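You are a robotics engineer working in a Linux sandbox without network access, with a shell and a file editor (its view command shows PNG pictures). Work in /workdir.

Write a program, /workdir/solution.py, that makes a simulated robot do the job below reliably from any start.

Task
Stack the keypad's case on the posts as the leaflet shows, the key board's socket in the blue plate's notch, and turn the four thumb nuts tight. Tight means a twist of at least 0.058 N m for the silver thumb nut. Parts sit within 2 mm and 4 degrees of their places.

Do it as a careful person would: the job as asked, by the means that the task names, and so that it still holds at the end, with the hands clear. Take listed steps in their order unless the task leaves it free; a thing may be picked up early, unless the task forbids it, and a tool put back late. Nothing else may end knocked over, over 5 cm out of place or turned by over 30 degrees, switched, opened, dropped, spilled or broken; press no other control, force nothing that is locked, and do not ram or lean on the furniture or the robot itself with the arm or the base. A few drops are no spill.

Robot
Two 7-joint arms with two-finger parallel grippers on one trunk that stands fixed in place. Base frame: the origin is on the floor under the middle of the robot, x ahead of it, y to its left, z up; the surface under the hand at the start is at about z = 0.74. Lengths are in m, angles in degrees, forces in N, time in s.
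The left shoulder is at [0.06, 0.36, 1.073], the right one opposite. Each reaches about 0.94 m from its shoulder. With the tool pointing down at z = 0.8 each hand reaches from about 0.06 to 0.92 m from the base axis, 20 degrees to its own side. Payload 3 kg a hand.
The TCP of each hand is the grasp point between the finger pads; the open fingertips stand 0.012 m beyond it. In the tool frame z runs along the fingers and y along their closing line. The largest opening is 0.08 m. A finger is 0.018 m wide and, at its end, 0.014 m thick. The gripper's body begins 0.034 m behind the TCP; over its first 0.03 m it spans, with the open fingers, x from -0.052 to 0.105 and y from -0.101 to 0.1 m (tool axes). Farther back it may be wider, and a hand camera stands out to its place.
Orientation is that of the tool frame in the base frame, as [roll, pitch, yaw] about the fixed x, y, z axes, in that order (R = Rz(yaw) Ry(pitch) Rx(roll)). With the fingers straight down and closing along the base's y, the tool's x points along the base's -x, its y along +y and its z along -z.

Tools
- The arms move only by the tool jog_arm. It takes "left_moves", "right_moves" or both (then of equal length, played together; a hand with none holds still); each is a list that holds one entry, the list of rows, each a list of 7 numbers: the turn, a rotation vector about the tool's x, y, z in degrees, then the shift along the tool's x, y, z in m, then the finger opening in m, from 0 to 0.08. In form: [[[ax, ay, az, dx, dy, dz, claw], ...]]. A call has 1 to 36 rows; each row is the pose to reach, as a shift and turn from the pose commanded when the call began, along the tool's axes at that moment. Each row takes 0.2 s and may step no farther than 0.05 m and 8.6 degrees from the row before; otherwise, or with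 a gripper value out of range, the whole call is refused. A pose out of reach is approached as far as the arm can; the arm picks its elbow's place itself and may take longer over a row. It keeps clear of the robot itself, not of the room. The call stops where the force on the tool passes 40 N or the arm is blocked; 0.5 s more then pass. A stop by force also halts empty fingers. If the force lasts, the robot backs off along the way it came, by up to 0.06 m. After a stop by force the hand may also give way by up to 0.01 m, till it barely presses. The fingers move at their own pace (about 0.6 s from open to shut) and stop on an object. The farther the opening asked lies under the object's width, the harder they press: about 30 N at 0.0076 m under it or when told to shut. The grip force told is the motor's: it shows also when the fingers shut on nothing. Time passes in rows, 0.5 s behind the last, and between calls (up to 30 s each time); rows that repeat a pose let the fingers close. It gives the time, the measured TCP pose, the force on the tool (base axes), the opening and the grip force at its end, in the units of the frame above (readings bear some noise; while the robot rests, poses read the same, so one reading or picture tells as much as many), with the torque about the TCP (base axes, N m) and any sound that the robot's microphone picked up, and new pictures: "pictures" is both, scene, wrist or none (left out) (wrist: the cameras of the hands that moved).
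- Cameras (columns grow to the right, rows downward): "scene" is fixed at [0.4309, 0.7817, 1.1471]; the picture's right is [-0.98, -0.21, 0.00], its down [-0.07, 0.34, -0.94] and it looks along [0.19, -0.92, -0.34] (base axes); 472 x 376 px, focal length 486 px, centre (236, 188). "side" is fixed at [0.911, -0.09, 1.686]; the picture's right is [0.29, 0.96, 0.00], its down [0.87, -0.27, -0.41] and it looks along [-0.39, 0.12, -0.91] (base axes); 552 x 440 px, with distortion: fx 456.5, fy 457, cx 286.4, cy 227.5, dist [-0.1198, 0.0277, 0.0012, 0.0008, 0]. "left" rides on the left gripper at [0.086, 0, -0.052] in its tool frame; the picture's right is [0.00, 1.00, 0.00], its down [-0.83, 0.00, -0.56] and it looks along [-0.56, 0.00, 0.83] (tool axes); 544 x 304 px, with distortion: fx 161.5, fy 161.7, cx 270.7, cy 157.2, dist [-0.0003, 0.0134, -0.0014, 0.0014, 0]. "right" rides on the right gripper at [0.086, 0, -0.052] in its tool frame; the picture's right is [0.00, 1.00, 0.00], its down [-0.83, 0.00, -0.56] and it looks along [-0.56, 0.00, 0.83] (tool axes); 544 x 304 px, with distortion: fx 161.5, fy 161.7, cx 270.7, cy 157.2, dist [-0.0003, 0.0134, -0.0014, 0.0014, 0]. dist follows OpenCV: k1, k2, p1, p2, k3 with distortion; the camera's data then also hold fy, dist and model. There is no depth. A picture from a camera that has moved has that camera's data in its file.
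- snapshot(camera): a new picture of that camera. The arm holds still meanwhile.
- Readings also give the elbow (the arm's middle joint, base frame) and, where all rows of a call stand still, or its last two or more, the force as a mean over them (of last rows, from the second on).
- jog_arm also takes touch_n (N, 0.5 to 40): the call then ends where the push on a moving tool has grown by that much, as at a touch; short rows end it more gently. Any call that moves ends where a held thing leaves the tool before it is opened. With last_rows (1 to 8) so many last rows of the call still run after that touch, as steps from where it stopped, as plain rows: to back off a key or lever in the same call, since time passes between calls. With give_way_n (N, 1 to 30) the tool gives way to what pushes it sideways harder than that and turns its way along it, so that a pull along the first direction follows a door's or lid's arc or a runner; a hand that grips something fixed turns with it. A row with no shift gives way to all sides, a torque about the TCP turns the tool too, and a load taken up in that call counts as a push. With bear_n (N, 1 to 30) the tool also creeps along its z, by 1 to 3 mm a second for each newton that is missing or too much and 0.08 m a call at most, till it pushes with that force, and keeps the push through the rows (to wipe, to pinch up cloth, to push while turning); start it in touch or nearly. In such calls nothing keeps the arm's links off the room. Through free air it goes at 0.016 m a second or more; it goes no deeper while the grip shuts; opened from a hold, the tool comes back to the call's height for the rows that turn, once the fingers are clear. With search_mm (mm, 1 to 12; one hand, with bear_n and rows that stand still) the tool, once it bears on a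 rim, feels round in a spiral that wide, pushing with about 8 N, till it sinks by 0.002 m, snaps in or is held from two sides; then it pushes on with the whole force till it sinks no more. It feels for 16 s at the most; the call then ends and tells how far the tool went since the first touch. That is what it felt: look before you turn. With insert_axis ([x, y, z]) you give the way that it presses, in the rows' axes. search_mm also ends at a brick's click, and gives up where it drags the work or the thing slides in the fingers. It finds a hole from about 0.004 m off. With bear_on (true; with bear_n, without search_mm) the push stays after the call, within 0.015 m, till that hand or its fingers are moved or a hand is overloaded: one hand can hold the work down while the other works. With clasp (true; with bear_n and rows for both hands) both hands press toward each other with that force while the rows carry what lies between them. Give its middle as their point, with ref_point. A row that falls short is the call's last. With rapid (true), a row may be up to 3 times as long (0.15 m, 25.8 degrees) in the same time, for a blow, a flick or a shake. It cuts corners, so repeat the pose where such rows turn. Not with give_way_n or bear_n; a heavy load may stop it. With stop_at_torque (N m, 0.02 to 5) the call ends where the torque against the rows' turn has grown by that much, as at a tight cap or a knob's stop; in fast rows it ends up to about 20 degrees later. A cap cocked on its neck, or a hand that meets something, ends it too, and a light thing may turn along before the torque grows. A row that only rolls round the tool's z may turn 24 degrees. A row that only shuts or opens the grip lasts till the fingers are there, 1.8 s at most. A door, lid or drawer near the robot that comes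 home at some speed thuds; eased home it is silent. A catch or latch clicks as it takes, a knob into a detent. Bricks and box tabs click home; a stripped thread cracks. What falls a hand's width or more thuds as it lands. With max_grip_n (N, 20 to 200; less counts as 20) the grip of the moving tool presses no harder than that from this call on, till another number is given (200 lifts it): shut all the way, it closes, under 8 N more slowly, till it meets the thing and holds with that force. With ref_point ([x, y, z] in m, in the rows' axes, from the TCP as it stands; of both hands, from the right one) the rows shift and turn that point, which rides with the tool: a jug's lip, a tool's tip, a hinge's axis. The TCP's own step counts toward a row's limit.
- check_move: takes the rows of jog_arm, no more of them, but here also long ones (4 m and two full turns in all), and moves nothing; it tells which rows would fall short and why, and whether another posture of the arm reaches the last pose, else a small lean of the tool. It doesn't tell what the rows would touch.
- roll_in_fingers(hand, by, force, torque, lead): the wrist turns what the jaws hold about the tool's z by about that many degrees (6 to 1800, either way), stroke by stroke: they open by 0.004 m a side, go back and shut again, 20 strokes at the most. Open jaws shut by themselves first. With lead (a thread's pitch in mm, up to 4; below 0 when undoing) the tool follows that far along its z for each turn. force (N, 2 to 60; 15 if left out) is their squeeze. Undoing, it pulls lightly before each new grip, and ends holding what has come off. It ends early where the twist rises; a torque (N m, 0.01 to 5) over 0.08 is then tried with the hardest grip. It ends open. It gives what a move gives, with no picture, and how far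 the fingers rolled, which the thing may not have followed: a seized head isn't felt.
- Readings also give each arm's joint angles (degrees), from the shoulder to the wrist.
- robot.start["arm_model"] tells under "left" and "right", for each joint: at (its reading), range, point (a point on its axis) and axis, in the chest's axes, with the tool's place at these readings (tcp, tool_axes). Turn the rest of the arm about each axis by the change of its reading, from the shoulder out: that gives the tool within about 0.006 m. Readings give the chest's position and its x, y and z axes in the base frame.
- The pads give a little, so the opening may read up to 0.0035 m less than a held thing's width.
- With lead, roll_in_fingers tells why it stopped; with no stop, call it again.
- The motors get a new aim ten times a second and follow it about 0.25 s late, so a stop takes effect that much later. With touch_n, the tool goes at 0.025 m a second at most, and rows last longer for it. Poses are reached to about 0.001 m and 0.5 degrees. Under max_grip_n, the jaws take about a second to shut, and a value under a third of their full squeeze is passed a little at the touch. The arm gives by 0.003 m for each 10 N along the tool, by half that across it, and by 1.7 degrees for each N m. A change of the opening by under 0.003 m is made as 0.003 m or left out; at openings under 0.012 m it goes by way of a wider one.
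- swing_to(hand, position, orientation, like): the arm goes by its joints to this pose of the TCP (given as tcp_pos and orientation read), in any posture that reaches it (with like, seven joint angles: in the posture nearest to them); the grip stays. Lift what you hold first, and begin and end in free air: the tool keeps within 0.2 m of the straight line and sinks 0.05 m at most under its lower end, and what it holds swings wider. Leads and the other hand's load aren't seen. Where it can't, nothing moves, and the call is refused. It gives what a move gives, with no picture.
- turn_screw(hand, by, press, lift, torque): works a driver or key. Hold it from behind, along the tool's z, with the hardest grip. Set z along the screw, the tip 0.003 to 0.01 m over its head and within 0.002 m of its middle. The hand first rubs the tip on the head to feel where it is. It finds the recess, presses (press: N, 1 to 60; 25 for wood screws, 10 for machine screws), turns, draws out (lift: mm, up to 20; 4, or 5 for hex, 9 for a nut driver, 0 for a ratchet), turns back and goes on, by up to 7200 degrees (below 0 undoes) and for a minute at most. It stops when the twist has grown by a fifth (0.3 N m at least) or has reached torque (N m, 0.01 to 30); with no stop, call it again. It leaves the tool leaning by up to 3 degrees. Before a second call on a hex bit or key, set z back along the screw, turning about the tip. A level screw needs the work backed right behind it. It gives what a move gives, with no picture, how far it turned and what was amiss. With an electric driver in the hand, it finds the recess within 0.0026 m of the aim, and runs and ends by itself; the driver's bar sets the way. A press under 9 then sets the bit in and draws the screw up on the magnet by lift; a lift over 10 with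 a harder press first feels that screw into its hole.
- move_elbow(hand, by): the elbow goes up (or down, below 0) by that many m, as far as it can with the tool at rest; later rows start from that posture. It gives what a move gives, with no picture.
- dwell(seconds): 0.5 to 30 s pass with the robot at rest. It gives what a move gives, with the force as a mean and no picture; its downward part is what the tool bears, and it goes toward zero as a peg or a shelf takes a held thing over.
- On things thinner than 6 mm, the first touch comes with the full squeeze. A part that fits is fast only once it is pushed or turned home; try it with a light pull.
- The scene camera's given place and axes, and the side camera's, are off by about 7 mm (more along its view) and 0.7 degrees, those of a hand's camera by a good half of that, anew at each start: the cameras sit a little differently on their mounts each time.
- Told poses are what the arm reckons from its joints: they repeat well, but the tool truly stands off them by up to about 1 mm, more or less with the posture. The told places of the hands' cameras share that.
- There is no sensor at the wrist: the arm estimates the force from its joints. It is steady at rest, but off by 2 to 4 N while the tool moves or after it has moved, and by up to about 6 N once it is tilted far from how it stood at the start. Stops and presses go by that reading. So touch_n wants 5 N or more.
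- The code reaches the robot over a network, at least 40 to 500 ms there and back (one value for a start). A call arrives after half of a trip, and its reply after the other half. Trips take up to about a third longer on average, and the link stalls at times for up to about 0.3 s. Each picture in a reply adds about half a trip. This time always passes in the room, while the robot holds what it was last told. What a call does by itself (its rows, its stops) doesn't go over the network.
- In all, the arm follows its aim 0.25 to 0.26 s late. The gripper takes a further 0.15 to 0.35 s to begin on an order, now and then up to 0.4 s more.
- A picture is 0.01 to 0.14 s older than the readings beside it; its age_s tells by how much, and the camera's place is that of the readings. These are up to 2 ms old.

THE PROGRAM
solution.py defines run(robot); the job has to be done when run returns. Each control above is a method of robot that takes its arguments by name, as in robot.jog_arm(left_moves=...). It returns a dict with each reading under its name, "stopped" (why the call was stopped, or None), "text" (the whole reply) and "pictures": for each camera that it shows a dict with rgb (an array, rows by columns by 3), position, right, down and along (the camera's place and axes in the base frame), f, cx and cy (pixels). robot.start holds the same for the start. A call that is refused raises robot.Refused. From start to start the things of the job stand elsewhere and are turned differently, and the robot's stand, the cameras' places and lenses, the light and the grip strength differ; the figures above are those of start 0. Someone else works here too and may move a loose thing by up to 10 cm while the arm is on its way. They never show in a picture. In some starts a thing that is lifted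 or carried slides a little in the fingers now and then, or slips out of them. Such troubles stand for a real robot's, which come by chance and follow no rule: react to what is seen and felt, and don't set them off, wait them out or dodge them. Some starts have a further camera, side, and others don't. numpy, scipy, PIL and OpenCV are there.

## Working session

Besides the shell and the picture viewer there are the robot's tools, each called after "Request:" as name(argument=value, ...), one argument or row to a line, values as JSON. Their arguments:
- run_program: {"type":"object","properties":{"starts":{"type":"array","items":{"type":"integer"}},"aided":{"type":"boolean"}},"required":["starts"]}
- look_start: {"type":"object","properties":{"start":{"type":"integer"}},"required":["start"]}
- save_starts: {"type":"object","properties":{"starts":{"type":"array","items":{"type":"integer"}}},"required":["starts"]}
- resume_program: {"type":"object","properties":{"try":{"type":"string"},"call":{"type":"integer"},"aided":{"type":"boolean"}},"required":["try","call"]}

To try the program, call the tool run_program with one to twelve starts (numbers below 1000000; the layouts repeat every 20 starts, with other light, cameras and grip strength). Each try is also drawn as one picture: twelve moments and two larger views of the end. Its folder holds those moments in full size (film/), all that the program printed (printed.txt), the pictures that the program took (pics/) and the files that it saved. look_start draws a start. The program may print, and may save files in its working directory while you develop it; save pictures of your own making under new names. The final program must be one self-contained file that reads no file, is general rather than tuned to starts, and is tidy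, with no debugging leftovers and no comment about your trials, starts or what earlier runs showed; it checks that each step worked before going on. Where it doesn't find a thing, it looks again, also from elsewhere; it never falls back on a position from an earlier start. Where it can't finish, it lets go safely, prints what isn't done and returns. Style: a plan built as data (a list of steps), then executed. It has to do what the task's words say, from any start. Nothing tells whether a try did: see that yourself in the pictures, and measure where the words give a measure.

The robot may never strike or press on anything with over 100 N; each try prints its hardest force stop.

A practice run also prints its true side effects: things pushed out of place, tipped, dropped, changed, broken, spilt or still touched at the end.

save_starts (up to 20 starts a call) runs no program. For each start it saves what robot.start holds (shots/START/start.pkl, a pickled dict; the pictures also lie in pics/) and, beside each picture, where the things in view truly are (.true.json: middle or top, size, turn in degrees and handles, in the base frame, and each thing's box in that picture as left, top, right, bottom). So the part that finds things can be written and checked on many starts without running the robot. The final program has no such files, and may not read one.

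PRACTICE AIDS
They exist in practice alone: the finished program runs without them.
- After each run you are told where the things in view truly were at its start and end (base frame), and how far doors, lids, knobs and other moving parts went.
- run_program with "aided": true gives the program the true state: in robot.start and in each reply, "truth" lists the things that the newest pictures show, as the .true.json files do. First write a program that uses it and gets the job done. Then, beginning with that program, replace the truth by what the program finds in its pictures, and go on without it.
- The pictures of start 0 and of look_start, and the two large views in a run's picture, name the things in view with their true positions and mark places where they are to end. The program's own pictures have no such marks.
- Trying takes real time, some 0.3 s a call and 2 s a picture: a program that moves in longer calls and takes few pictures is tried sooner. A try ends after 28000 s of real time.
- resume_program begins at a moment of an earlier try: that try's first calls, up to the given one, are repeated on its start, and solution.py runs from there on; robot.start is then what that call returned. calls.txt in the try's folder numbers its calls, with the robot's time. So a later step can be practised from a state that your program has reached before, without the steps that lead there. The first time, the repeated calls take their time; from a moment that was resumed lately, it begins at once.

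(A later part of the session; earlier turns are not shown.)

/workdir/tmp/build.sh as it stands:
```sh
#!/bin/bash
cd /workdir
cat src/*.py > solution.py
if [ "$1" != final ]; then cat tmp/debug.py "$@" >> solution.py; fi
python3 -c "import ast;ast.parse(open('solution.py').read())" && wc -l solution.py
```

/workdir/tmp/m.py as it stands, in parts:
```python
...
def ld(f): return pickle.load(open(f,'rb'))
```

Request:
run_program(
  starts=[100,102,104,108,112,113,114,116,118,119,101,109],
  aided=true,
)

```text
start 100: the program ran to its end; ended at 1770 s after 557 calls; force stops 0; side effects: none; picture: runs/037_start100/film.png
truly, at the start (base frame, m): purple case plate middle [0.668, 0.231, 0.758], turned -90.0 degrees; blue case plate middle [0.752, -0.231, 0.758], turned -90.0 degrees; white key board middle [0.752, 0.089, 0.768], turned -90.0 degrees; teal case plate middle [0.584, -0.231, 0.758], turned -90.0 degrees; green case plate middle [0.752, 0.231, 0.758], turned -90.0 degrees; yellow case plate middle [0.752, -0.089, 0.758], turned -90.0 degrees; orange case plate middle [0.584, 0.231, 0.758], turned -90.0 degrees; red case plate middle [0.668, -0.231, 0.758], turned -90.0 degrees; grey foam pad middle [0.584, 0.104, 0.758], turned -90.0 degrees; silver thumb nut middle [0.668, 0.082, 0.756], turned 20.0 degrees; silver thumb nut middle [0.62, -0.027, 0.756], turned -92.0 degrees; silver thumb nut middle [0.617, -0.097, 0.756], turned -152.0 degrees; silver thumb nut middle [0.728, 0.006, 0.756], turned 136.0 degrees; green plug middle [0.634, 0.585, 0.745], turned -90.0 degrees; brass bottom plate middle [0.668, 0.0, 0.767], turned -90.0 degrees; black kit board middle [0.668, 0.0, 0.749], turned -90.0 degrees
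truly, at the end (base frame, m): purple case plate middle [0.667, 0.0, 0.758], turned -90.0 degrees; blue case plate middle [0.667, 0.0, 0.76], turned -90.0 degrees; white key board middle [0.668, 0.0, 0.772], turned -90.0 degrees; teal case plate middle [0.668, 0.0, 0.765], turned -90.0 degrees; green case plate middle [0.668, 0.0, 0.768], turned -90.0 degrees; yellow case plate middle [0.668, 0.0, 0.77], turned -90.0 degrees; orange case plate middle [0.668, 0.0, 0.773], turned -90.0 degrees; red case plate middle [0.668, 0.0, 0.776], turned -90.0 degrees; grey foam pad middle [0.666, 0.0, 0.758], turned -90.0 degrees; silver thumb nut middle [0.648, -0.049, 0.784], turned 157.0 degrees; silver thumb nut middle [0.648, 0.049, 0.784], turned -168.0 degrees; silver thumb nut middle [0.688, -0.049, 0.785], turned -178.0 degrees; silver thumb nut middle [0.688, 0.049, 0.785], turned 108.0 degrees; second keyboard half middle [0.748, 0.637, 0.761], turned -90.0 degrees
Done: the case is stacked and its four nuts are tight.

start 102: the program ran to its end; ended at 1730 s after 576 calls; force stops 0; side effects: none; picture: runs/037_start102/film.png
truly, at the start (base frame, m): purple case plate middle [0.718, 0.181, 0.758], turned -90.0 degrees; blue case plate middle [0.802, -0.281, 0.758], turned -90.0 degrees; white key board middle [0.802, 0.039, 0.768], turned -90.0 degrees; teal case plate middle [0.634, -0.281, 0.758], turned -90.0 degrees; green case plate middle [0.802, 0.181, 0.758], turned -90.0 degrees; yellow case plate middle [0.802, -0.139, 0.758], turned -90.0 degrees; orange case plate middle [0.634, 0.181, 0.758], turned -90.0 degrees; red case plate middle [0.718, -0.281, 0.758], turned -90.0 degrees; grey foam pad middle [0.634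, 0.054, 0.758], turned -90.0 degrees; silver thumb nut middle [0.724, 0.036, 0.756], turned -88.0 degrees; silver thumb nut middle [0.652, -0.006, 0.756], turned -110.0 degrees; silver thumb nut middle [0.611, -0.013, 0.756], turned 68.0 degrees; silver thumb nut middle [0.679, -0.168, 0.756], turned 130.0 degrees; brass bottom plate middle [0.718, -0.05, 0.767], turned -90.0 degrees; black kit board middle [0.718, -0.05, 0.749], turned -90.0 degrees; green plug middle [0.684, 0.535, 0.745], turned -90.0 degrees
truly, at the end (base frame, m): purple case plate middle [0.718, -0.05, 0.758], turned -90.0 degrees; blue case plate middle [0.718, -0.05, 0.76], turned -90.0 degrees; white key board middle [0.717, -0.05, 0.772], turned -90.0 degrees; teal case plate middle [0.717, -0.05, 0.765], turned -90.0 degrees; green case plate middle [0.718, -0.05, 0.768], turned -90.0 degrees; yellow case plate middle [0.718, -0.049, 0.771], turned -90.0 degrees; orange case plate middle [0.717, -0.05, 0.774], turned -90.0 degrees; red case plate middle [0.717, -0.049, 0.777], turned -90.0 degrees; grey foam pad middle [0.716, -0.05, 0.758], turned -90.0 degrees; silver thumb nut middle [0.697, -0.099, 0.785], turned -160.0 degrees; silver thumb nut middle [0.737, -0.099, 0.785], turned -81.0 degrees; silver thumb nut middle [0.698, -0.001, 0.785], turned 64.0 degrees; silver thumb nut middle [0.738, -0.001, 0.785], turned 24.0 degrees; green cable middle [0.588, 0.585, 0.743]; green plug middle [0.684, 0.535, 0.745], turned -90.0 degrees
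Done: the case is stacked and its four nuts are tight.

start 104: the program ran to its end; ended at 1687 s after 554 calls; force stops 0; side effects: none; picture: runs/037_start104/film.png
truly, at the start (base frame, m): purple case plate middle [0.718, 0.131, 0.758], turned -90.0 degrees; blue case plate middle [0.802, -0.331, 0.758], turned -90.0 degrees; white key board middle [0.802, -0.011, 0.768], turned -90.0 degrees; teal case plate middle [0.634, -0.331, 0.758], turned -90.0 degrees; green case plate middle [0.802, 0.131, 0.758], turned -90.0 degrees; yellow case plate middle [0.802, -0.189, 0.758], turned -90.0 degrees; orange case plate middle [0.634, 0.131, 0.758], turned -90.0 degrees; red case plate middle [0.718, -0.331, 0.758], turned -90.0 degrees; grey foam pad middle [0.634, 0.004, 0.758], turned -90.0 degrees; silver thumb nut middle [0.614, -0.107, 0.756], turned -38.0 degrees; silver thumb nut middle [0.703, -0.001, 0.756], turned 172.0 degrees; silver thumb nut middle [0.624, -0.18, 0.756], turned -112.0 degrees; silver thumb nut middle [0.711, -0.197, 0.756], turned 170.0 degrees; brass bottom plate middle [0.718, -0.1, 0.767], turned -90.0 degrees; black kit board middle [0.718, -0.1, 0.749], turned -90.0 degrees; green plug middle [0.684, 0.485, 0.745], turned -90.0 degrees
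truly, at the end (base frame, m): purple case plate middle [0.718, -0.1, 0.758], turned -90.0 degrees; blue case plate middle [0.718, -0.101, 0.76], turned -90.0 degrees; white key board middle [0.718, -0.101, 0.772], turned -90.0 degrees; teal case plate middle [0.718, -0.1, 0.765], turned -90.0 degrees; green case plate middle [0.718, -0.101, 0.768], turned -90.0 degrees; yellow case plate middle [0.718, -0.1, 0.771], turned -90.0 degrees; orange case plate middle [0.718, -0.1, 0.774], turned -90.0 degrees; red case plate middle [0.718, -0.1, 0.777], turned -90.0 degrees; grey foam pad middle [0.719, -0.101, 0.758], turned -90.0 degrees; silver thumb nut middle [0.738, -0.051, 0.785], turned -103.0 degrees; silver thumb nut middle [0.698, -0.149, 0.784], turned 49.0 degrees; silver thumb nut middle [0.698, -0.051, 0.784], turned -144.0 degrees; silver thumb nut middle [0.738, -0.149, 0.785], turned -170.0 degrees; green cable middle [0.588, 0.535, 0.743]
Done: the case is stacked and its four nuts are tight.

start 108: the program ran to its end; ended at 1868 s after 560 calls; force stops 0; side effects: none; picture: runs/037_start108/film.png
truly, at the start (base frame, m): purple case plate middle [0.668, 0.231, 0.758], turned -90.0 degrees; blue case plate middle [0.752, -0.231, 0.758], turned -90.0 degrees; white key board middle [0.706, 0.118, 0.765], turned 6.0 degrees; teal case plate middle [0.584, -0.231, 0.758], turned -90.0 degrees; green case plate middle [0.752, 0.231, 0.758], turned -90.0 degrees; yellow case plate middle [0.752, -0.089, 0.758], turned -90.0 degrees; orange case plate middle [0.584, 0.231, 0.758], turned -90.0 degrees; red case plate middle [0.668, -0.231, 0.758], turned -90.0 degrees; grey foam pad middle [0.584, 0.104, 0.758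], turned -90.0 degrees; silver thumb nut middle [0.584, 0.007, 0.756], turned 139.0 degrees; silver thumb nut middle [0.584, -0.028, 0.756], turned -90.0 degrees; silver thumb nut middle [0.63, -0.121, 0.756], turned -13.0 degrees; silver thumb nut middle [0.672, -0.116, 0.756], turned 11.0 degrees; brass bottom plate middle [0.668, 0.0, 0.767], turned -90.0 degrees; black kit board middle [0.668, 0.0, 0.749], turned -90.0 degrees
truly, at the end (base frame, m): purple case plate middle [0.669, -0.001, 0.758], turned -90.0 degrees; blue case plate middle [0.669, 0.0, 0.76], turned -90.0 degrees; white key board middle [0.669, 0.0, 0.772], turned -90.0 degrees; teal case plate middle [0.669, 0.0, 0.765], turned -90.0 degrees; green case plate middle [0.669, 0.0, 0.768], turned -90.0 degrees; yellow case plate middle [0.669, 0.0, 0.771], turned -90.0 degrees; orange case plate middle [0.669, 0.0, 0.774], turned -90.0 degrees; red case plate middle [0.669, 0.0, 0.777], turned -90.0 degrees; grey foam pad middle [0.669, -0.001, 0.758], turned -92.0 degrees; silver thumb nut middle [0.648, 0.049, 0.785], turned 84.0 degrees; silver thumb nut middle [0.649, -0.049, 0.785], turned 176.0 degrees; silver thumb nut middle [0.689, -0.049, 0.785], turned 17.0 degrees; silver thumb nut middle [0.688, 0.049, 0.785], turned 33.0 degrees; second keyboard half middle [0.748, 0.637, 0.761], turned -90.0 degrees
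Done: the case is stacked and its four nuts are tight.

start 112: the program ran to its end; ended at 1677 s after 569 calls; force stops 0; side effects: none; picture: runs/037_start112/film.png
truly, at the start (base frame, m): purple case plate middle [0.518, 0.181, 0.758], turned -90.0 degrees; blue case plate middle [0.602, -0.281, 0.758], turned -90.0 degrees; white key board middle [0.643, 0.038, 0.759], turned 90.0 degrees; teal case plate middle [0.434, -0.281, 0.758], turned -90.0 degrees; green case plate middle [0.602, 0.181, 0.758], turned -90.0 degrees; yellow case plate middle [0.602, -0.139, 0.758], turned -90.0 degrees; orange case plate middle [0.434, 0.181, 0.758], turned -90.0 degrees; red case plate middle [0.518, -0.281, 0.758], turned -90.0 degrees; grey foam pad middle [0.434, 0.054, 0.758], turned -90.0 degrees; silver thumb nut middle [0.424, -0.07, 0.756], turned 20.0 degrees; silver thumb nut middle [0.514, 0.081, 0.756], turned -177.0 degrees; silver thumb nut middle [0.542, 0.037, 0.756], turned 87.0 degrees; silver thumb nut middle [0.531, -0.186, 0.756], turned -178.0 degrees; brass bottom plate middle [0.518, -0.05, 0.767], turned -90.0 degrees; black kit board middle [0.518, -0.05, 0.749], turned -90.0 degrees; leaflet middle [0.787, -0.076, 0.873], turned -88.0 degrees
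truly, at the end (base frame, m): purple case plate middle [0.518, -0.05, 0.758], turned -90.0 degrees; blue case plate middle [0.518, -0.05, 0.76], turned -90.0 degrees; white key board middle [0.518, -0.05, 0.772], turned -90.0 degrees; teal case plate middle [0.518, -0.05, 0.764], turned -90.0 degrees; green case plate middle [0.518, -0.05, 0.767], turned -90.0 degrees; yellow case plate middle [0.519, -0.05, 0.77], turned -90.0 degrees; orange case plate middle [0.519, -0.05, 0.773], turned -90.0 degrees; red case plate middle [0.519, -0.05, 0.776], turned -90.0 degrees; grey foam pad middle [0.519, -0.049, 0.758], turned -88.0 degrees; silver thumb nut middle [0.539, -0.001, 0.785], turned -116.0 degrees; silver thumb nut middle [0.498, -0.099, 0.784], turned -120.0 degrees; silver thumb nut middle [0.499, -0.001, 0.784], turned -41.0 degrees; silver thumb nut middle [0.538, -0.099, 0.785], turned -162.0 degrees; green plug middle [0.484, 0.535, 0.745], turned -90.0 degrees; green cable middle [0.388, 0.585, 0.743]; second keyboard half middle [0.598, 0.587, 0.761], turned -90.0 degrees
Trouble, trying to stack the green plate: the left hand did not arrive: stopped in row 3 (left hand): the held thing left the tool; the commanded pose
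Done: the case is stacked and its four nuts are tight.

start 113: the program ran to its end; ended at 1822 s after 548 calls; force stops 0; side effects: none; picture: runs/037_start113/film.png
truly, at the start (base frame, m): purple case plate middle [0.618, 0.181, 0.758], turned -90.0 degrees; blue case plate middle [0.702, -0.281, 0.758], turned -90.0 degrees; white key board middle [0.702, 0.039, 0.768], turned -90.0 degrees; teal case plate middle [0.534, -0.281, 0.758], turned -90.0 degrees; green case plate middle [0.702, 0.181, 0.758], turned -90.0 degrees; yellow case plate middle [0.702, -0.139, 0.758], turned -90.0 degrees; orange case plate middle [0.534, 0.181, 0.758], turned -90.0 degrees; red case plate middle [0.618, -0.281, 0.758], turned -90.0 degrees; grey foam pad middle [0.534, 0.054, 0.758], turned -90.0 degrees; silver thumb nut middle [0.576, 0.049, 0.756], turned 82.0 degrees; silver thumb nut middle [0.52, -0.006, 0.756], turned 41.0 degrees; silver thumb nut middle [0.626, -0.161, 0.756], turned -115.0 degrees; silver thumb nut middle [0.566, -0.129, 0.756], turned 94.0 degrees; brass bottom plate middle [0.618, -0.05, 0.767], turned -90.0 degrees; black kit board middle [0.618, -0.05, 0.749], turned -90.0 degrees; green plug middle [0.584, 0.535, 0.745], turned -90.0 degrees
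truly, at the end (base frame, m): purple case plate middle [0.617, -0.05, 0.758], turned -90.0 degrees; blue case plate middle [0.618, -0.049, 0.76], turned -90.0 degrees; white key board middle [0.618, -0.05, 0.772], turned -90.0 degrees; teal case plate middle [0.618, -0.05, 0.765], turned -90.0 degrees; green case plate middle [0.618, -0.05, 0.768], turned -90.0 degrees; yellow case plate middle [0.618, -0.05, 0.771], turned -90.0 degrees; orange case plate middle [0.618, -0.05, 0.774], turned -90.0 degrees; red case plate middle [0.618, -0.05, 0.777], turned -90.0 degrees; grey foam pad middle [0.617, -0.049, 0.758], turned -90.0 degrees; silver thumb nut middle [0.598, -0.099, 0.785], turned 53.0 degrees; silver thumb nut middle [0.638, -0.099, 0.785], turned 15.0 degrees; silver thumb nut middle [0.598, -0.001, 0.785], turned -101.0 degrees; silver thumb nut middle [0.638, -0.001, 0.785], turned 117.0 degrees; green cable middle [0.488, 0.585, 0.743]; green plug middle [0.584, 0.535, 0.745], turned -90.0 degrees; green plug middle [0.584, 0.635, 0.745], turned -90.0 degrees
Done: the case is stacked and its four nuts are tight.

start 114: the program ran to its end; ended at 1710 s after 551 calls; force stops 0; side effects: none; picture: runs/037_start114/film.png
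truly, at the start (base frame, m): purple case plate middle [0.518, 0.181, 0.758], turned -90.0 degrees; blue case plate middle [0.602, -0.281, 0.758], turned -90.0 degrees; white key board middle [0.611, 0.009, 0.767], turned 66.0 degrees; teal case plate middle [0.434, -0.281, 0.758], turned -90.0 degrees; green case plate middle [0.602, 0.181, 0.758], turned -90.0 degrees; yellow case plate middle [0.602, -0.139, 0.758], turned -90.0 degrees; orange case plate middle [0.434, 0.181, 0.758], turned -90.0 degrees; red case plate middle [0.518, -0.281, 0.758], turned -90.0 degrees; grey foam pad middle [0.434, 0.054, 0.758], turned -90.0 degrees; silver thumb nut middle [0.49, 0.059, 0.756], turned 59.0 degrees; silver thumb nut middle [0.434, -0.078, 0.756], turned -90.0 degrees; silver thumb nut middle [0.505, -0.186, 0.756], turned 152.0 degrees; silver thumb nut middle [0.52, -0.138, 0.756], turned -1.0 degrees; brass bottom plate middle [0.518, -0.05, 0.767], turned -90.0 degrees; black kit board middle [0.518, -0.05, 0.749], turned -90.0 degrees; leaflet middle [0.784, -0.026, 0.873], turned -91.0 degrees
truly, at the end (base frame, m): purple case plate middle [0.517, -0.051, 0.758], turned -90.0 degrees; blue case plate middle [0.518, -0.051, 0.76], turned -90.0 degrees; white key board middle [0.518, -0.051, 0.772], turned -90.0 degrees; teal case plate middle [0.517, -0.051, 0.765], turned -90.0 degrees; green case plate middle [0.517, -0.051, 0.768], turned -90.0 degrees; yellow case plate middle [0.517, -0.051, 0.771], turned -90.0 degrees; orange case plate middle [0.517, -0.051, 0.773], turned -90.0 degrees; red case plate middle [0.517, -0.051, 0.776], turned -90.0 degrees; grey foam pad middle [0.516, -0.052, 0.758], turned -90.0 degrees; silver thumb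 nut middle [0.538, -0.002, 0.785], turned 75.0 degrees; silver thumb nut middle [0.497, -0.1, 0.784], turned 134.0 degrees; silver thumb nut middle [0.537, -0.1, 0.785], turned 88.0 degrees; silver thumb nut middle [0.498, -0.002, 0.784], turned -142.0 degrees; second keyboard half middle [0.598, 0.587, 0.761], turned -90.0 degrees
Done: the case is stacked and its four nuts are tight.

start 116: the program ran to its end; ended at 1754 s after 578 calls; force stops 0; side effects: none; picture: runs/037_start116/film.png
truly, at the start (base frame, m): purple case plate middle [0.618, 0.231, 0.758], turned -90.0 degrees; blue case plate middle [0.702, -0.231, 0.758], turned -90.0 degrees; white key board middle [0.702, 0.089, 0.768], turned -90.0 degrees; teal case plate middle [0.534, -0.231, 0.758], turned -90.0 degrees; green case plate middle [0.702, 0.231, 0.758], turned -90.0 degrees; yellow case plate middle [0.702, -0.089, 0.758], turned -90.0 degrees; orange case plate middle [0.534, 0.231, 0.758], turned -90.0 degrees; red case plate middle [0.618, -0.231, 0.758], turned -90.0 degrees; grey foam pad middle [0.534, 0.104, 0.758], turned -90.0 degrees; silver thumb nut middle [0.513, 0.04, 0.756], turned 61.0 degrees; silver thumb nut middle [0.545, -0.005, 0.756], turned 5.0 degrees; silver thumb nut middle [0.556, -0.07, 0.756], turned -136.0 degrees; silver thumb nut middle [0.644, -0.131, 0.756], turned -62.0 degrees; brass bottom plate middle [0.618, 0.0, 0.767], turned -90.0 degrees; black kit board middle [0.618, 0.0, 0.749], turned -90.0 degrees; green plug middle [0.584, 0.585, 0.745], turned -90.0 degrees
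truly, at the end (base frame, m): purple case plate middle [0.618, -0.001, 0.758], turned -90.0 degrees; blue case plate middle [0.618, -0.001, 0.76], turned -90.0 degrees; white key board middle [0.618, -0.001, 0.772], turned -90.0 degrees; teal case plate middle [0.618, -0.001, 0.765], turned -90.0 degrees; green case plate middle [0.618, -0.001, 0.768], turned -90.0 degrees; yellow case plate middle [0.618, 0.0, 0.771], turned -90.0 degrees; orange case plate middle [0.618, -0.001, 0.773], turned -90.0 degrees; red case plate middle [0.618, 0.0, 0.776], turned -90.0 degrees; grey foam pad middle [0.619, -0.001, 0.758], turned -90.0 degrees; silver thumb nut middle [0.598, -0.05, 0.784], turned 113.0 degrees; silver thumb nut middle [0.638, -0.05, 0.785], turned -92.0 degrees; silver thumb nut middle [0.598, 0.048, 0.784], turned 173.0 degrees; silver thumb nut middle [0.638, 0.048, 0.785], turned -41.0 degrees; green cable middle [0.488, 0.635, 0.743]; green plug middle [0.584, 0.585, 0.745], turned -90.0 degrees; green plug middle [0.584, 0.685, 0.745], turned -90.0 degrees
Trouble, trying to stack the green plate: the fingers met something on their way down round the green plate
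Done: the case is stacked and its four nuts are tight.

start 118: the program ran to its end; ended at 2206 s after 690 calls; force stops 0; side effects: none; picture: runs/037_start118/film.png
truly, at the start (base frame, m): purple case plate middle [0.668, 0.231, 0.758], turned -90.0 degrees; blue case plate middle [0.752, -0.231, 0.758], turned -90.0 degrees; white key board middle [0.71, 0.109, 0.765], turned 166.0 degrees; teal case plate middle [0.584, -0.231, 0.758], turned -90.0 degrees; green case plate middle [0.752, 0.231, 0.758], turned -90.0 degrees; yellow case plate middle [0.752, -0.089, 0.758], turned -90.0 degrees; orange case plate middle [0.584, 0.231, 0.758], turned -90.0 degrees; red case plate middle [0.668, -0.231, 0.758], turned -90.0 degrees; grey foam pad middle [0.584, 0.104, 0.758], turned -90.0 degrees; silver thumb nut middle [0.615, -0.002, 0.756], turned 163.0 degrees; silver thumb nut middle [0.569, -0.011, 0.756], turned 34.0 degrees; silver thumb nut middle [0.682, -0.096, 0.756], turned -119.0 degrees; silver thumb nut middle [0.543, -0.091, 0.746], turned 179.0 degrees; brass bottom plate middle [0.668, 0.0, 0.767], turned -90.0 degrees; black kit board middle [0.668, 0.0, 0.749], turned -90.0 degrees
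truly, at the end (base frame, m): purple case plate middle [0.668, 0.0, 0.758], turned -90.0 degrees; blue case plate middle [0.669, 0.0, 0.76], turned -90.0 degrees; white key board middle [0.669, 0.0, 0.772], turned -90.0 degrees; teal case plate middle [0.669, 0.0, 0.765], turned -90.0 degrees; green case plate middle [0.669, 0.0, 0.768], turned -90.0 degrees; yellow case plate middle [0.669, 0.0, 0.771], turned -90.0 degrees; orange case plate middle [0.669, 0.0, 0.774], turned -90.0 degrees; red case plate middle [0.669, 0.0, 0.776], turned -90.0 degrees; grey foam pad middle [0.669, -0.001, 0.758], turned -90.0 degrees; silver thumb nut middle [0.649, -0.049, 0.784], turned -116.0 degrees; silver thumb nut middle [0.689, 0.049, 0.785], turned 4.0 degrees; silver thumb nut middle [0.649, 0.049, 0.784], turned 178.0 degrees; silver thumb nut middle [0.689, -0.049, 0.785], turned -165.0 degrees; green cable middle [0.538, 0.635, 0.743]; green plug middle [0.634, 0.585, 0.745], turned -90.0 degrees; green plug middle [0.634, 0.685, 0.745], turned -90.0 degrees
Trouble, trying to put on nut 1 and turn it tight: the fingers met something on their way down round the thumb nut
Done: the case is stacked and its four nuts are tight.

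start 119: the program ran to its end; ended at 2027 s after 678 calls; force stops 0; side effects: none; picture: runs/037_start119/film.png
truly, at the start (base frame, m): purple case plate middle [0.618, 0.231, 0.758], turned -90.0 degrees; blue case plate middle [0.702, -0.231, 0.758], turned -90.0 degrees; white key board middle [0.702, 0.089, 0.768], turned -90.0 degrees; teal case plate middle [0.534, -0.231, 0.758], turned -90.0 degrees; green case plate middle [0.702, 0.231, 0.758], turned -90.0 degrees; yellow case plate middle [0.702, -0.089, 0.758], turned -90.0 degrees; orange case plate middle [0.534, 0.231, 0.758], turned -90.0 degrees; red case plate middle [0.618, -0.231, 0.758], turned -90.0 degrees; grey foam pad middle [0.534, 0.104, 0.758], turned -90.0 degrees; silver thumb nut middle [0.588, 0.108, 0.756], turned -105.0 degrees; silver thumb nut middle [0.547, 0.026, 0.756], turned -56.0 degrees; silver thumb nut middle [0.504, -0.029, 0.756], turned 86.0 degrees; silver thumb nut middle [0.564, -0.096, 0.756], turned -132.0 degrees; brass bottom plate middle [0.618, 0.0, 0.767], turned -90.0 degrees; black kit board middle [0.618, 0.0, 0.749], turned -90.0 degrees; leaflet middle [0.878, -0.063, 0.873], turned -92.0 degrees
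truly, at the end (base frame, m): purple case plate middle [0.618, -0.001, 0.758], turned -90.0 degrees; blue case plate middle [0.618, -0.001, 0.76], turned -90.0 degrees; white key board middle [0.618, -0.001, 0.772], turned -90.0 degrees; teal case plate middle [0.618, 0.0, 0.765], turned -90.0 degrees; green case plate middle [0.618, 0.0, 0.767], turned -90.0 degrees; yellow case plate middle [0.618, 0.0, 0.77], turned -90.0 degrees; orange case plate middle [0.618, 0.0, 0.773], turned -90.0 degrees; red case plate middle [0.618, 0.0, 0.776], turned -90.0 degrees; grey foam pad middle [0.617, 0.0, 0.758], turned -89.0 degrees; silver thumb nut middle [0.638, -0.049, 0.785], turned -120.0 degrees; silver thumb nut middle [0.638, 0.049, 0.785], turned -98.0 degrees; silver thumb nut middle [0.598, -0.049, 0.784], turned -35.0 degrees; silver thumb nut middle [0.598, 0.049, 0.784], turned -32.0 degrees; green cable middle [0.488, 0.635, 0.743]; second keyboard half middle [0.698, 0.637, 0.761], turned -90.0 degrees
Trouble, trying to put on nut 4 and turn it tight: the thumb nut has not stayed on its post
Done: the case is stacked and its four nuts are tight.

start 101: the program ran to its end; ended at 2039 s after 665 calls; force stops 0; side effects: none; picture: runs/037_start101/film.png
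truly, at the start (base frame, m): purple case plate middle [0.568, 0.231, 0.758], turned -90.0 degrees; blue case plate middle [0.652, -0.231, 0.758], turned -90.0 degrees; white key board middle [0.661, 0.1, 0.768], turned 78.0 degrees; teal case plate middle [0.484, -0.231, 0.758], turned -90.0 degrees; green case plate middle [0.652, 0.231, 0.758], turned -90.0 degrees; yellow case plate middle [0.652, -0.089, 0.758], turned -90.0 degrees; orange case plate middle [0.484, 0.231, 0.758], turned -90.0 degrees; red case plate middle [0.568, -0.231, 0.758], turned -90.0 degrees; grey foam pad middle [0.484, 0.104, 0.758], turned -90.0 degrees; silver thumb nut middle [0.465, -0.013, 0.756], turned -46.0 degrees; silver thumb nut middle [0.517, -0.025, 0.756], turned 38.0 degrees; silver thumb nut middle [0.469, -0.099, 0.756], turned -4.0 degrees; silver thumb nut middle [0.421, -0.144, 0.748], turned 18.0 degrees; leaflet middle [0.814, 0.053, 0.873], turned -89.0 degrees; brass bottom plate middle [0.568, 0.0, 0.767], turned -90.0 degrees; black kit board middle [0.568, 0.0, 0.749], turned -90.0 degrees
truly, at the end (base frame, m): purple case plate middle [0.568, 0.0, 0.758], turned -90.0 degrees; blue case plate middle [0.569, 0.001, 0.76], turned -90.0 degrees; white key board middle [0.569, 0.001, 0.772], turned -90.0 degrees; teal case plate middle [0.568, 0.001, 0.765], turned -90.0 degrees; green case plate middle [0.568, 0.0, 0.768], turned -90.0 degrees; yellow case plate middle [0.568, 0.0, 0.771], turned -90.0 degrees; orange case plate middle [0.569, 0.0, 0.774], turned -90.0 degrees; red case plate middle [0.568, 0.001, 0.776], turned -90.0 degrees; grey foam pad middle [0.57, 0.001, 0.758], turned -90.0 degrees; silver thumb nut middle [0.588, -0.049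, 0.785], turned -169.0 degrees; silver thumb nut middle [0.548, 0.049, 0.784], turned 165.0 degrees; silver thumb nut middle [0.588, 0.049, 0.785], turned 11.0 degrees; silver thumb nut middle [0.548, -0.049, 0.784], turned -55.0 degrees; green cable middle [0.438, 0.635, 0.743]; second keyboard half middle [0.648, 0.637, 0.761], turned -90.0 degrees
Trouble, trying to stack the teal plate: the left hand did not arrive: stopped in row 5 (left hand): the held thing left the tool; the commanded pose 
Done: the case is stacked and its four nuts are tight.

start 109: the program ran to its end; ended at 2010 s after 712 calls; force stops 0; side effects: none; picture: runs/037_start109/film.png
truly, at the start (base frame, m): purple case plate middle [0.568, 0.231, 0.758], turned -90.0 degrees; blue case plate middle [0.652, -0.231, 0.758], turned -90.0 degrees; white key board middle [0.652, 0.089, 0.768], turned -90.0 degrees; teal case plate middle [0.484, -0.231, 0.758], turned -90.0 degrees; green case plate middle [0.652, 0.231, 0.758], turned -90.0 degrees; yellow case plate middle [0.652, -0.089, 0.758], turned -90.0 degrees; orange case plate middle [0.484, 0.231, 0.758], turned -90.0 degrees; red case plate middle [0.568, -0.231, 0.758], turned -90.0 degrees; grey foam pad middle [0.484, 0.104, 0.758], turned -90.0 degrees; silver thumb nut middle [0.524, 0.095, 0.756], turned 62.0 degrees; silver thumb nut middle [0.535, 0.153, 0.756], turned 1.0 degrees; silver thumb nut middle [0.424, 0.012, 0.746], turned 136.0 degrees; silver thumb nut middle [0.458, -0.102, 0.756], turned 89.0 degrees; brass bottom plate middle [0.568, 0.0, 0.767], turned -90.0 degrees; black kit board middle [0.568, 0.0, 0.749], turned -90.0 degrees; leaflet middle [0.823, 0.075, 0.873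], turned -84.0 degrees
truly, at the end (base frame, m): purple case plate middle [0.568, -0.001, 0.758], turned -90.0 degrees; blue case plate middle [0.568, -0.001, 0.76], turned -90.0 degrees; white key board middle [0.568, -0.001, 0.772], turned -90.0 degrees; teal case plate middle [0.568, -0.001, 0.765], turned -90.0 degrees; green case plate middle [0.568, 0.0, 0.768], turned -90.0 degrees; yellow case plate middle [0.568, -0.001, 0.77], turned -90.0 degrees; orange case plate middle [0.568, 0.0, 0.773], turned -90.0 degrees; red case plate middle [0.568, 0.0, 0.776], turned -90.0 degrees; grey foam pad middle [0.569, -0.001, 0.758], turned -90.0 degrees; silver thumb nut middle [0.548, 0.049, 0.784], turned -38.0 degrees; silver thumb nut middle [0.588, -0.049, 0.785], turned -53.0 degrees; silver thumb nut middle [0.548, -0.049, 0.784], turned 140.0 degrees; silver thumb nut middle [0.588, 0.049, 0.785], turned 71.0 degrees; green cable middle [0.438, 0.635, 0.743]
Trouble, trying to stack the teal plate: the left hand did not arrive: stopped in row 4 (left hand): the held thing left the tool; the commanded pose 
Trouble, trying to put on nut 4 and turn it tight: the left hand did not arrive: stopped in row 13 (left hand): the held thing left the tool; the comm
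Done: the case is stacked and its four nuts are tight.
```

```bash
cd /workdir; f() { grep -v "\] fit \| roll \|elbow\|rate_nut\|seat_case\|recognise red" runs/037_start$1/log.txt | cut -c1-230 | grep -B$3 -A$4 "$2"; echo; }; f 116 "met something" 4 4; f 118 "met something" 5 6; f 119 "not stayed" 7 8; for r in runs/037_*; do grep -h -B3 hang_nut $r/log.txt | grep "feel\|hang" | sed 's/.*feel short \([0-9.]*\).*/\1/; s/.*hang_nut.*/|/' | tr '\n' ' '; echo; done
```

```text
[378s cpu52 v56] settle teal plate True stack [618.01   0.58 750.6 ] yaw 0.1 tilt 0.0 true [618.   0. 766.] 0.0 0
[392s cpu56 v58] recognise green plate [702.89 231.35 757.21] yaw 0.5 tilt 0.3 true [702. 231. 758.] 0.0 0
[400s cpu59 v59] feel short 8.9 z 775.1 F [ 0.7 -0.3  0.2]
[401s cpu59 v59] feel short 4.6 z 770.8 F [1.2 0.4 0.2]
Trouble, trying to stack the green plate: the fingers met something on their way down round the green plate
[410s cpu60 v61] recognise green plate [702.86 231.28 757.34] yaw 0.5 tilt 1.0 true [702. 231. 758.] 0.0 0
[421s cpu64 v63] recognise green plate [702.86 231.35 757.46] yaw 0.4 tilt 0.3 true [702. 231. 758.] 0.0 0
[431s cpu67 v64] pick green plate left width 52.9 at [702.97 231.37 757.41] yaw 0.4 tilt 0.2 pinch [0. 0. 9.] yaw -90 lean [-0.  0.] goal [619.09  -0.47 771.2 ] yaw 0.7 tilt 0.0
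[438s cpu67 v65] see_load held [ 0.03 -0.07  8.74] [127.27 126.88  -0.51] -> [619.02  -0.47 803.46] yaw 0.6 tilt 0.3 true [618.   0. 804.] 0.0 0

[581s cpu63 v76] see_load held [-0.02  0.13  9.19] [ 127.05 -127.4     0.63] -> [667.4    0.22 802.8 ] yaw 0.4 tilt 0.3 true [667.   0. 804.] 0.0 0
[594s cpu63 v78] settle red plate True stack [668.07   0.45 750.  ] yaw 0.4 tilt 0.0 true [668.   0. 778.] 0.0 0
[656s cpu66 v90] nut_near 0.57 [568.83 -10.97 758.7 ] tilt 0 az 0 true t0 err [-0.17  0.03  0.5 ]
[668s cpu66 v90] feel short 2.8 z 773.7 F [-0.8 -0.6  6.1]
[669s cpu66 v90] feel short 2.4 z 773.5 F [ 0.3 -2.3  9.4]
Trouble, trying to put on nut 1 and turn it tight: the fingers met something on their way down round the thumb nut
[720s cpu67 v100] sees_nut False
[738s cpu73 v103] spot_nuts 0.76 [569. -11. 759.] t0 | 0.22 [593.  -1. 759.] t90 | 0.18 [ 430. -130.  750.] t51 | 0.17 [ 431. -146.  748.] t51 | 0.14 [430. -32. 749.] t90 | 0.12 [429. -80. 747.] t90
[768s cpu75 v107] nut_near 0.57 [568.83 -10.72 758.7 ] tilt 0 az 0 true t0 err [-0.17  0.28  0.5 ]
[781s cpu75 v107] pick thumb nut right width 15.0 at [568.83 -10.72 758.7 ] yaw 0.0 tilt 0.0 pinch [-0.  -0.  12.5] yaw 80 lean [0. 0.] goal [687.8   49.57 790.  ] yaw 10.4 tilt 0.0
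[790s cpu75 v107] feel short 4.4 z 803.5 F [-1.  -0.7  2. ]
[793s cpu75 v107] hang_nut hung

[1475s cpu68 v108] touch left 790.7 expected 794.6
[1475s cpu68 v108] nut_gap -1.9
[1498s cpu69 v112] nut_near 0.63 [503.91 -28.84 758.35] tilt 0 az 0 true t0 err [-0.09  0.16  0.15]
[1512s cpu69 v112] pick thumb nut right width 15.1 at [503.91 -28.84 758.35] yaw 0.0 tilt 0.0 pinch [-0.  -0.  12.5] yaw 20 lean [ 0. -0.] goal [598.85 -50.06 790.4 ] yaw 71.0 tilt 0.0
[1521s cpu69 v112] feel short 6.1 z 805.8 F [0.2 2.4 2.3]
[1524s cpu69 v112] hang_nut hung
[1531s cpu69 v114] sees_nut False
Trouble, trying to put on nut 4 and turn it tight: the thumb nut has not stayed on its post
[1584s cpu70 v124] sees_nut False
[1597s cpu78 v127] spot_nuts 0.18 [ 678. -102.  758.] t90 | 0.11 [617. 115. 758.] t90 | 0.10 [617. -51. 788.] t90 | 0.10 [598. -46. 787.] t90 | 0.06 [710. -58. 758.] t90 | 0.06 [634.  21. 788.] t90
[1626s cpu80 v131] nut_near 0.24 [ 677.41 -102.09  758.35] tilt 90 az 55 true t90 err [-0.85  0.11  0.35]
[1640s cpu81 v131] pick thumb nut right width 15.1 at [ 677.41 -102.09  758.35] yaw 55.0 tilt 90.0 pinch [-11.42  -0.    -5.08] yaw 55 lean [ 20. -14.] goal [ 660.98 -139.46  758.65] yaw 150.0 tilt 90.0
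[1673s cpu82 v135] nut_near 0.29 [ 663.73 -136.21  757.65] tilt 90 az 145 true t90 err [ 0.53  0.53 -0.35]
[1690s cpu84 v135] pick thumb nut right width 15.1 at [ 663.73 -136.21  757.65] yaw 145.0 tilt 90.0 pinch [-11.42  -0.     5.08] yaw -35 lean [-14. -20.] goal [ 661.67 -230.46  760.31] yaw -90.0 tilt 18.0
[1727s cpu85 v139] nut_near 0.66 [ 661.92 -227.71  758.35] tilt 0 az 0 true t0 err [-0.08  0.29  0.15]
[1741s cpu86 v139] pick thumb nut right width 15.1 at [ 661.92 -227.71  758.35] yaw 0.0 tilt 0.0 pinch [-0.  -0.  12.5] yaw 20 lean [0. 0.] goal [597.95 -48.32 790.4 ] yaw 70.4 tilt 0.0

4.9 | 4.1 | 3.9 | 4.8 | 
5.1 | 4.9 | 4.2 | 4.7 | 
4.4 | 4.0 | 4.5 | 3.6 | 
3.8 | 3.6 | 2.9 | 3.5 | 
3.4 | 6.1 | 3.7 | 3.2 | 
3.6 | 3.7 | 3.6 | 4.1 | 
4.0 | 5.4 | 3.4 | 3.7 | 
3.6 | 4.4 | 4.3 | 3.9 | 
3.7 | 4.7 | 3.8 | 3.4 | 
3.3 | 4.2 | 3.3 | 4.9 | 
4.4 | 5.5 | 4.5 | 4.0 | 
3.6 | 3.7 | 5.1 | 6.1 | 3.7 | 
```

```bash
cd /workdir && awk '$2>1511 && $2<1527' runs/037_start119/calls.txt; export OMP_NUM_THREADS=1; ls runs/037_start118 | head -3; cat > /tmp/q.py <<'EOF'
import sys; sys.path.insert(0,'/workdir/tmp')
from load import *
import glob
for n in (87,90,91,92,101,103,107):
    f=glob.glob(f'/workdir/runs/037_start118/**/v{n:03d}.pkl',recursive=True)[0]
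    d=ld(f); print(n,[(np.round(np.array(t['centre'])*1000),t['tilt']) for t in d['truth'] if 'nut' in t['name']])
EOF
python3 /tmp/q.py; grep spot_nuts runs/037_start118/log.txt | head -1 | cut -c1-250; sed -n '/def show/,$p' tmp/load.py
```

```text
522 1511.8 s jog_arm
523 1513.4 s jog_arm
524 1517.7 s jog_arm
525 1519.1 s jog_arm
526 1520.9 s jog_arm
527 1522.9 s jog_arm
528 1524.3 s jog_arm
calls.txt
film
film.png
87 [(array([596.,   0., 758.]), 90), (array([569., -11., 756.]), 0), (array([682., -96., 756.]), 0), (array([543., -91., 746.]), 0)]
90 [(array([596.,   0., 758.]), 90), (array([569., -11., 756.]), 0), (array([682., -96., 756.]), 0), (array([543., -91., 746.]), 0)]
91 [(array([596.,  -1., 758.]), 90), (array([569., -11., 756.]), 0), (array([682., -96., 756.]), 0), (array([543., -91., 746.]), 0)]
92 [(array([596.,  -1., 758.]), 90), (array([569., -11., 756.]), 0), (array([682., -96., 756.]), 0), (array([543., -91., 746.]), 0)]
101 [(array([596.,  -1., 758.]), 90), (array([569., -11., 756.]), 0), (array([682., -96., 756.]), 0), (array([543., -91., 746.]), 0)]
103 [(array([596.,  -1., 758.]), 90), (array([569., -11., 756.]), 0), (array([682., -96., 756.]), 0), (array([543., -91., 746.]), 0)]
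107 [(array([596.,  -1., 758.]), 90), (array([569., -11., 756.]), 0), (array([682., -96., 756.]), 0), (array([543., -91., 746.]), 0)]
[147s cpu30 v24] spot_nuts 0.69 [569. -10. 758.] t0 | 0.72 [543. -90. 748.] t0 | 0.63 [682. -96. 758.] t0 | 0.60 [615.  -2. 758.] t0 | 0.14 [558. 154. 759.] t90 | 0.10 [ 429. -221.  747.] t90
def show(run,ns,cols=3,sc=1.2,out='/workdir/tmp/a.png'):
    ims=[]
    for n in ns:
        v=runview(f'{run}/v{n:03d}.pkl'); im=cv2.resize(np.ascontiguousarray(v.rgb[::-1,::-1,::-1]),None,fx=sc,fy=sc,interpolation=cv2.INTER_CUBIC)
        cv2.putText(im,f"{n} {v.hand.name} {v.d['who']}",(4,16),0,.5,(0,255,0)); ims.append(im)
    grid(ims,cols,out)
def overlay(v,items,sc=2.0):
    """items: (shape, pose, bgr)"""
    im=cv2.resize(np.ascontiguousarray(v.rgb[...,::-1]),None,fx=sc,fy=sc,interpolation=cv2.INTER_CUBIC)
    for sh,T,c in items:
        pts=sh if isinstance(sh,np.ndarray) else sh.outline(apply(inverse(T),v.camera[:3,3]))[0][:,0]
        for u in v.project(apply(T,pts)): cv2.circle(im,tuple(np.round((u+.5)*sc-.5).astype(int).tolist()),1,c,-1)
    return np.ascontiguousarray(im[::-1,::-1])
```

```bash
cd /workdir && export OMP_NUM_THREADS=1; cat > /tmp/q.py <<'EOF'
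import sys; sys.path.insert(0,'/workdir/tmp')
from load import *
import glob
# report any change of loose nuts before the nut stage, for all runs of a batch
for run in sorted(glob.glob(sys.argv[1])):
    fs=sorted(glob.glob(f'{run}/**/v*.pkl',recursive=True)); known=None
    for f in fs:
        d=ld(f)
        if 'inspect_nut' in d['who'] or '<listcomp>' in d['who'] and False: break
        if not d['truth']: continue
        nuts=[(np.array(t['centre'])*1000,t['tilt']) for t in d['truth'] if 'nut' in t['name']]
        if known is None: known=[]
        for c,t in nuts:
            if not any(np.linalg.norm(c-k)<3 for k in known):
                if len(known)>=4: print(run[-8:],f[-8:],d['who'],d['load'],c.round(),t)
                known.append(c)
        if len(known)>=4 and any(c[2]>780 for c,t in nuts): break
EOF
python3 /tmp/q.py '/workdir/runs/037_*' | awk '$2<"v085"'
```

```text
start118 v029.pkl ['look_at', 'view_layer'] None [596.   0. 758.] 90
```

```bash
cd /workdir && export OMP_NUM_THREADS=1; grep -v "\] fit \| roll " runs/037_start118/log.txt | cut -c1-230 | sed -n 10,30p; cat > /tmp/q2.py <<'EOF'
import sys; sys.path.insert(0,'/workdir/tmp')
from load import *
import glob
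run='/workdir/runs/037_start118'
for n in range(22,32):
    f=glob.glob(f'{run}/**/v{n:03d}.pkl',recursive=True)[0]
    d=ld(f); print(n,d['hand'],d['who'],d['tool'][:3,3]*1000,[(np.round(np.array(t['centre'])*1000),t['tilt']) for t in d['truth'] if 'nut' in t['name'] and abs(t['centre'][1])<.05])
EOF
python3 /tmp/q2.py; awk '$2>150 && $2<200' runs/037_start118/calls.txt | tr '\n' ';'
```

```text
[147s cpu9 v24] recognise blue plate [ 752.58 -230.4   756.19] yaw 0.3 tilt 0.1 true [ 752. -231.  758.] 0.0 0
[147s cpu10 v24] recognise teal plate [ 584.92 -230.68  756.07] yaw 0.5 tilt 0.6 true [ 584. -231.  758.] 0.0 0
[147s cpu10 v24] recognise green plate [751.82 231.17 756.96] yaw -0.3 tilt 0.3 true [752. 231. 758.] 0.0 0
[147s cpu10 v24] recognise yellow plate [752.1  -88.29 756.32] yaw 0.3 tilt 0.1 true [752. -89. 758.] 0.0 0
[147s cpu10 v24] recognise orange plate [584.03 231.07 756.98] yaw -0.2 tilt 0.5 true [584. 231. 758.] 0.0 0
[147s cpu10 v24] recognise red plate [ 669.24 -231.    755.82] yaw 0.6 tilt 0.3 true [ 668. -231.  758.] 0.0 0
[147s cpu21 v24] recognise key board [709.84 109.88 754.21] yaw 76.1 tilt 3.7 true [710. 109. 765.] 256.0 4
[147s cpu24 v24] recognise foam pad [583.96 104.41 757.04] yaw -0.0 tilt 0.4 true [584. 104. 758.] 0.0 0
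[147s cpu30 v24] spot_nuts 0.69 [569. -10. 758.] t0 | 0.72 [543. -90. 748.] t0 | 0.63 [682. -96. 758.] t0 | 0.60 [615.  -2. 758.] t0 | 0.14 [558. 154. 759.] t90 | 0.10 [ 429. -221.  747.] t90
[180s cpu31 v26] recognise purple plate [667.95 230.77 756.26] yaw -0.1 tilt 0.6 true [668. 231. 758.] 0.0 0
[189s cpu32 v27] pick purple plate left width 53.0 at [667.93 230.85 756.57] yaw -0.1 tilt 0.4 pinch [0. 0. 9.] yaw -90 lean [-0. -0.] goal [668.04   0.23 759.8 ] yaw -0.1 tilt 0.0
[195s cpu32 v28] see_load held [ 0.59 -0.08  7.96] [-127.08 -127.1     0.03] -> [667.95   0.89 803.34] yaw -0.1 tilt 0.2 true [668.   0. 806.] 0.0 0
[208s cpu32 v30] recognise purple plate [667.63  -0.27 756.45] yaw -0.1 tilt 1.1 true [668.   0. 758.] 0.0 0
[208s cpu32 v30] settle purple plate True stack [667.67  -0.28 750.  ] yaw -0.1 tilt 0.0 true [668.   0. 758.] 0.0 0
[215s cpu33 v32] recognise foam pad [584.14 103.87 756.86] yaw -0.1 tilt 0.4 true [584. 104. 758.] 0.0 0
[224s cpu34 v33] pick foam pad left width 24.1 at [584.13 103.87 756.88] yaw -0.0 tilt 0.5 pinch [ 0.   0.  10.2] yaw -90 lean [ 0. -0.] goal [667.67  -0.28 761.7 ] yaw -0.1 tilt 0.0
[245s cpu34 v35] recognise foam pad [668.09  -1.1  756.04] yaw -0.2 tilt 0.7 true [668.  -1. 758.] 0.0 0
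[252s cpu34 v35] feel short 13.9 z 771.4 F [-0.2  1.8  0.2]
[253s cpu34 v35] touch left 758.9 expected 759.0
[253s cpu34 v35] settle foam pad True stack [667.67  -0.28 750.  ] yaw -0.1 tilt 0.0 true [668.  -1. 758.] 0.0 0
[268s cpu37 v37] recognise blue plate [ 752.05 -230.69  756.59] yaw 0.4 tilt 0.5 true [ 752. -231.  758.] 0.0 0
22 right ['look_at', 'survey'] [ 613.8 -231.   872.3] [(array([615.,  -2., 756.]), 0), (array([569., -11., 756.]), 0)]
23 right ['look_at', 'survey'] [ 761.6 -230.1  877.8] [(array([615.,  -2., 756.]), 0), (array([569., -11., 756.]), 0)]
24 right ['look_at', 'survey'] [761.2 -79.3 878.1] [(array([615.,  -2., 756.]), 0), (array([569., -11., 756.]), 0)]
25 left ['look_at', 'fetch'] [668.3 230.9 825.7] [(array([615.,  -2., 756.]), 0), (array([569., -11., 756.]), 0)]
26 left ['look_at', 'fetch'] [668.7 219.7 824.8] [(array([615.,  -2., 756.]), 0), (array([569., -11., 756.]), 0)]
27 left ['fetch', 'stack_part'] [667.9 231.1 800.4] [(array([615.,  -2., 756.]), 0), (array([569., -11., 756.]), 0)]
28 left ['see_load', 'new'] [668.    0.3 811.3] [(array([615.,  -2., 756.]), 0), (array([569., -11., 756.]), 0)]
29 left ['look_at', 'view_layer'] [668.    0.1 816.2] [(array([596.,   0., 758.]), 90), (array([569., -11., 756.]), 0)]
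30 left ['look_at', 'view_layer'] [667.8   0.5 816.3] [(array([596.,   0., 758.]), 90), (array([569., -11., 756.]), 0)]
31 left ['look_at', 'fetch'] [584.1 104.3 827.2] [(array([596.,   0., 758.]), 90), (array([569., -11., 756.]), 0)]
73 173.3 s jog_arm;74 176.5 s jog_arm;75 176.8 s snapshot;76 180.1 s jog_arm;77 180.4 s snapshot;78 182.8 s jog_arm;79 183.2 s snapshot;80 184.7 s jog_arm;81 186.5 s jog_arm;82 188.6 s jog_arm;83 190.0 s jog_arm;84 191.3 s jog_arm;85 194.6 s jog_arm;86 195.0 s snapshot;87 196.6 s jog_arm;88 199.5 s jog_arm;
```

```bash
cd /workdir && cat > tmp/t_search.py <<'EOF'

def run(robot):
    def j(claw, n=1, dz=0, **k):
        r = robot.jog_arm(right_moves=[[[0,0,0,0,0,dz,claw]]*n], **k)
        print(claw, dz, r['right_width'], r['right_contact_force'], r['right_tcp_pos'], r['stopped'], r['clock'])
        return r
    def truth():
        o = robot.snapshot(camera='right')
        print([(np.round(np.array(t['centre'])*1000,1), t['tilt']) for t in o['truth'] if 'nut' in t['name'] or 'red' in t['name']])
    print(robot.start['right_width'], robot.start['right_tcp_pos'])
    truth()
    r = j(0.008, 4, bear_n=6, search_mm=3); print(r['text'][:500])
    truth()
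    j(0.027, 4)
    j(0.027, 2, -0.02)
    truth()
EOF
tmp/build.sh tmp/t_search.py
```

```text
1758 solution.py
```

Request:
resume_program(
  try="037_start119",
  call=526,
  aided=true,
)

```text
start 119: the program ran to its end; ended at 1531 s after 6 calls; force stops 0; side effects: none; picture: runs/038_start119/film.png
truly, at the start (base frame, m): purple case plate middle [0.618, 0.231, 0.758], turned -90.0 degrees; blue case plate middle [0.702, -0.231, 0.758], turned -90.0 degrees; white key board middle [0.702, 0.089, 0.768], turned -90.0 degrees; teal case plate middle [0.534, -0.231, 0.758], turned -90.0 degrees; green case plate middle [0.702, 0.231, 0.758], turned -90.0 degrees; yellow case plate middle [0.702, -0.089, 0.758], turned -90.0 degrees; orange case plate middle [0.534, 0.231, 0.758], turned -90.0 degrees; red case plate middle [0.618, -0.231, 0.758], turned -90.0 degrees; grey foam pad middle [0.534, 0.104, 0.758], turned -90.0 degrees; silver thumb nut middle [0.588, 0.108, 0.756], turned -105.0 degrees; silver thumb nut middle [0.547, 0.026, 0.756], turned -56.0 degrees; silver thumb nut middle [0.504, -0.029, 0.756], turned 86.0 degrees; silver thumb nut middle [0.564, -0.096, 0.756], turned -132.0 degrees; brass bottom plate middle [0.618, 0.0, 0.767], turned -90.0 degrees; black kit board middle [0.618, 0.0, 0.749], turned -90.0 degrees; leaflet middle [0.878, -0.063, 0.873], turned -92.0 degrees
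truly, at the end (base frame, m): purple case plate middle [0.618, -0.001, 0.758], turned -90.0 degrees; blue case plate middle [0.618, -0.001, 0.76], turned -90.0 degrees; white key board middle [0.618, -0.001, 0.772], turned -90.0 degrees; teal case plate middle [0.618, 0.0, 0.765], turned -90.0 degrees; green case plate middle [0.618, -0.001, 0.768], turned -90.0 degrees; yellow case plate middle [0.618, 0.0, 0.771], turned -90.0 degrees; orange case plate middle [0.618, 0.0, 0.773], turned -90.0 degrees; red case plate middle [0.618, 0.0, 0.776], turned -90.0 degrees; grey foam pad middle [0.617, -0.001, 0.758], turned -90.0 degrees; silver thumb nut middle [0.638, -0.049, 0.785], turned -120.0 degrees; silver thumb nut middle [0.638, 0.049, 0.784], turned -98.0 degrees; silver thumb nut middle [0.598, -0.049, 0.789], turned -154.0 degrees; silver thumb nut middle [0.598, 0.049, 0.784], turned -32.0 degrees; brass bottom plate middle [0.618, 0.0, 0.767], turned -90.0 degrees; black kit board middle [0.618, 0.0, 0.749], turned -90.0 degrees; leaflet middle [0.878, -0.063, 0.873], turned -92.0 degrees
0.0154 [0.5991, -0.0506, 0.8058]
[(array([618.,   1., 776.]), 0), (array([637., -48., 785.]), 0), (array([638.,  50., 784.]), 0), (array([599., -50., 791.]), 0), (array([598.,  50., 784.]), 0)]
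0.008 0 0.0154 [1.6, 1.5, 3.8] [0.5983, -0.0496, 0.8038] stopped in row 4 (right hand): it sank and bears again, or is held from two sides; the commanded pose is now the measured one 1527.3
clock: 1527.3
left_tcp_pos: [0.4199, 0.4801, 1.0003]
left_orientation: [179.7, -0.1, 89.9]
left_contact_force: [-1.0, -0.1, 1.2]
left_mean force: [-0.92, -0.09, 1.25]
left_torque: [0.03, -0.16, 0.04]
left_width: 0.0
left_finger_force: 15.3
left_joint angles: [-21.5, -24.2, 3.2, 154.9, 1.7, 49.0, -109.9]
left_elbow: [0.011, 0.336, 1.3951]
right_tcp_pos: [0.5983, -0.0496, 0.8038]
right_orientation: [-179.5, 0.2, -89.4]
right_contact_force: [1.6, 1.5, 3.8]
right_mean force: [-1.01, 1.8, 7.35]
right
[(array([618.,   0., 776.]), 0), (array([638., -49., 785.]), 0), (array([638.,  49., 785.]), 0), (array([598., -49., 789.]), 0), (array([598.,  49., 784.]), 0)]
0.027 0 0.0274 [0.9, 1.3, 3.0] [0.5982, -0.0496, 0.8038] None 1529.5
0.027 -0.02 0.0274 [-0.7, 1.4, 3.8] [0.5976, -0.0502, 0.8238] None 1530.7
[(array([618.,   0., 776.]), 0), (array([638., -49., 785.]), 0), (array([638.,  49., 784.]), 0), (array([598., -49., 789.]), 0), (array([598.,  49., 784.]), 0)]
```

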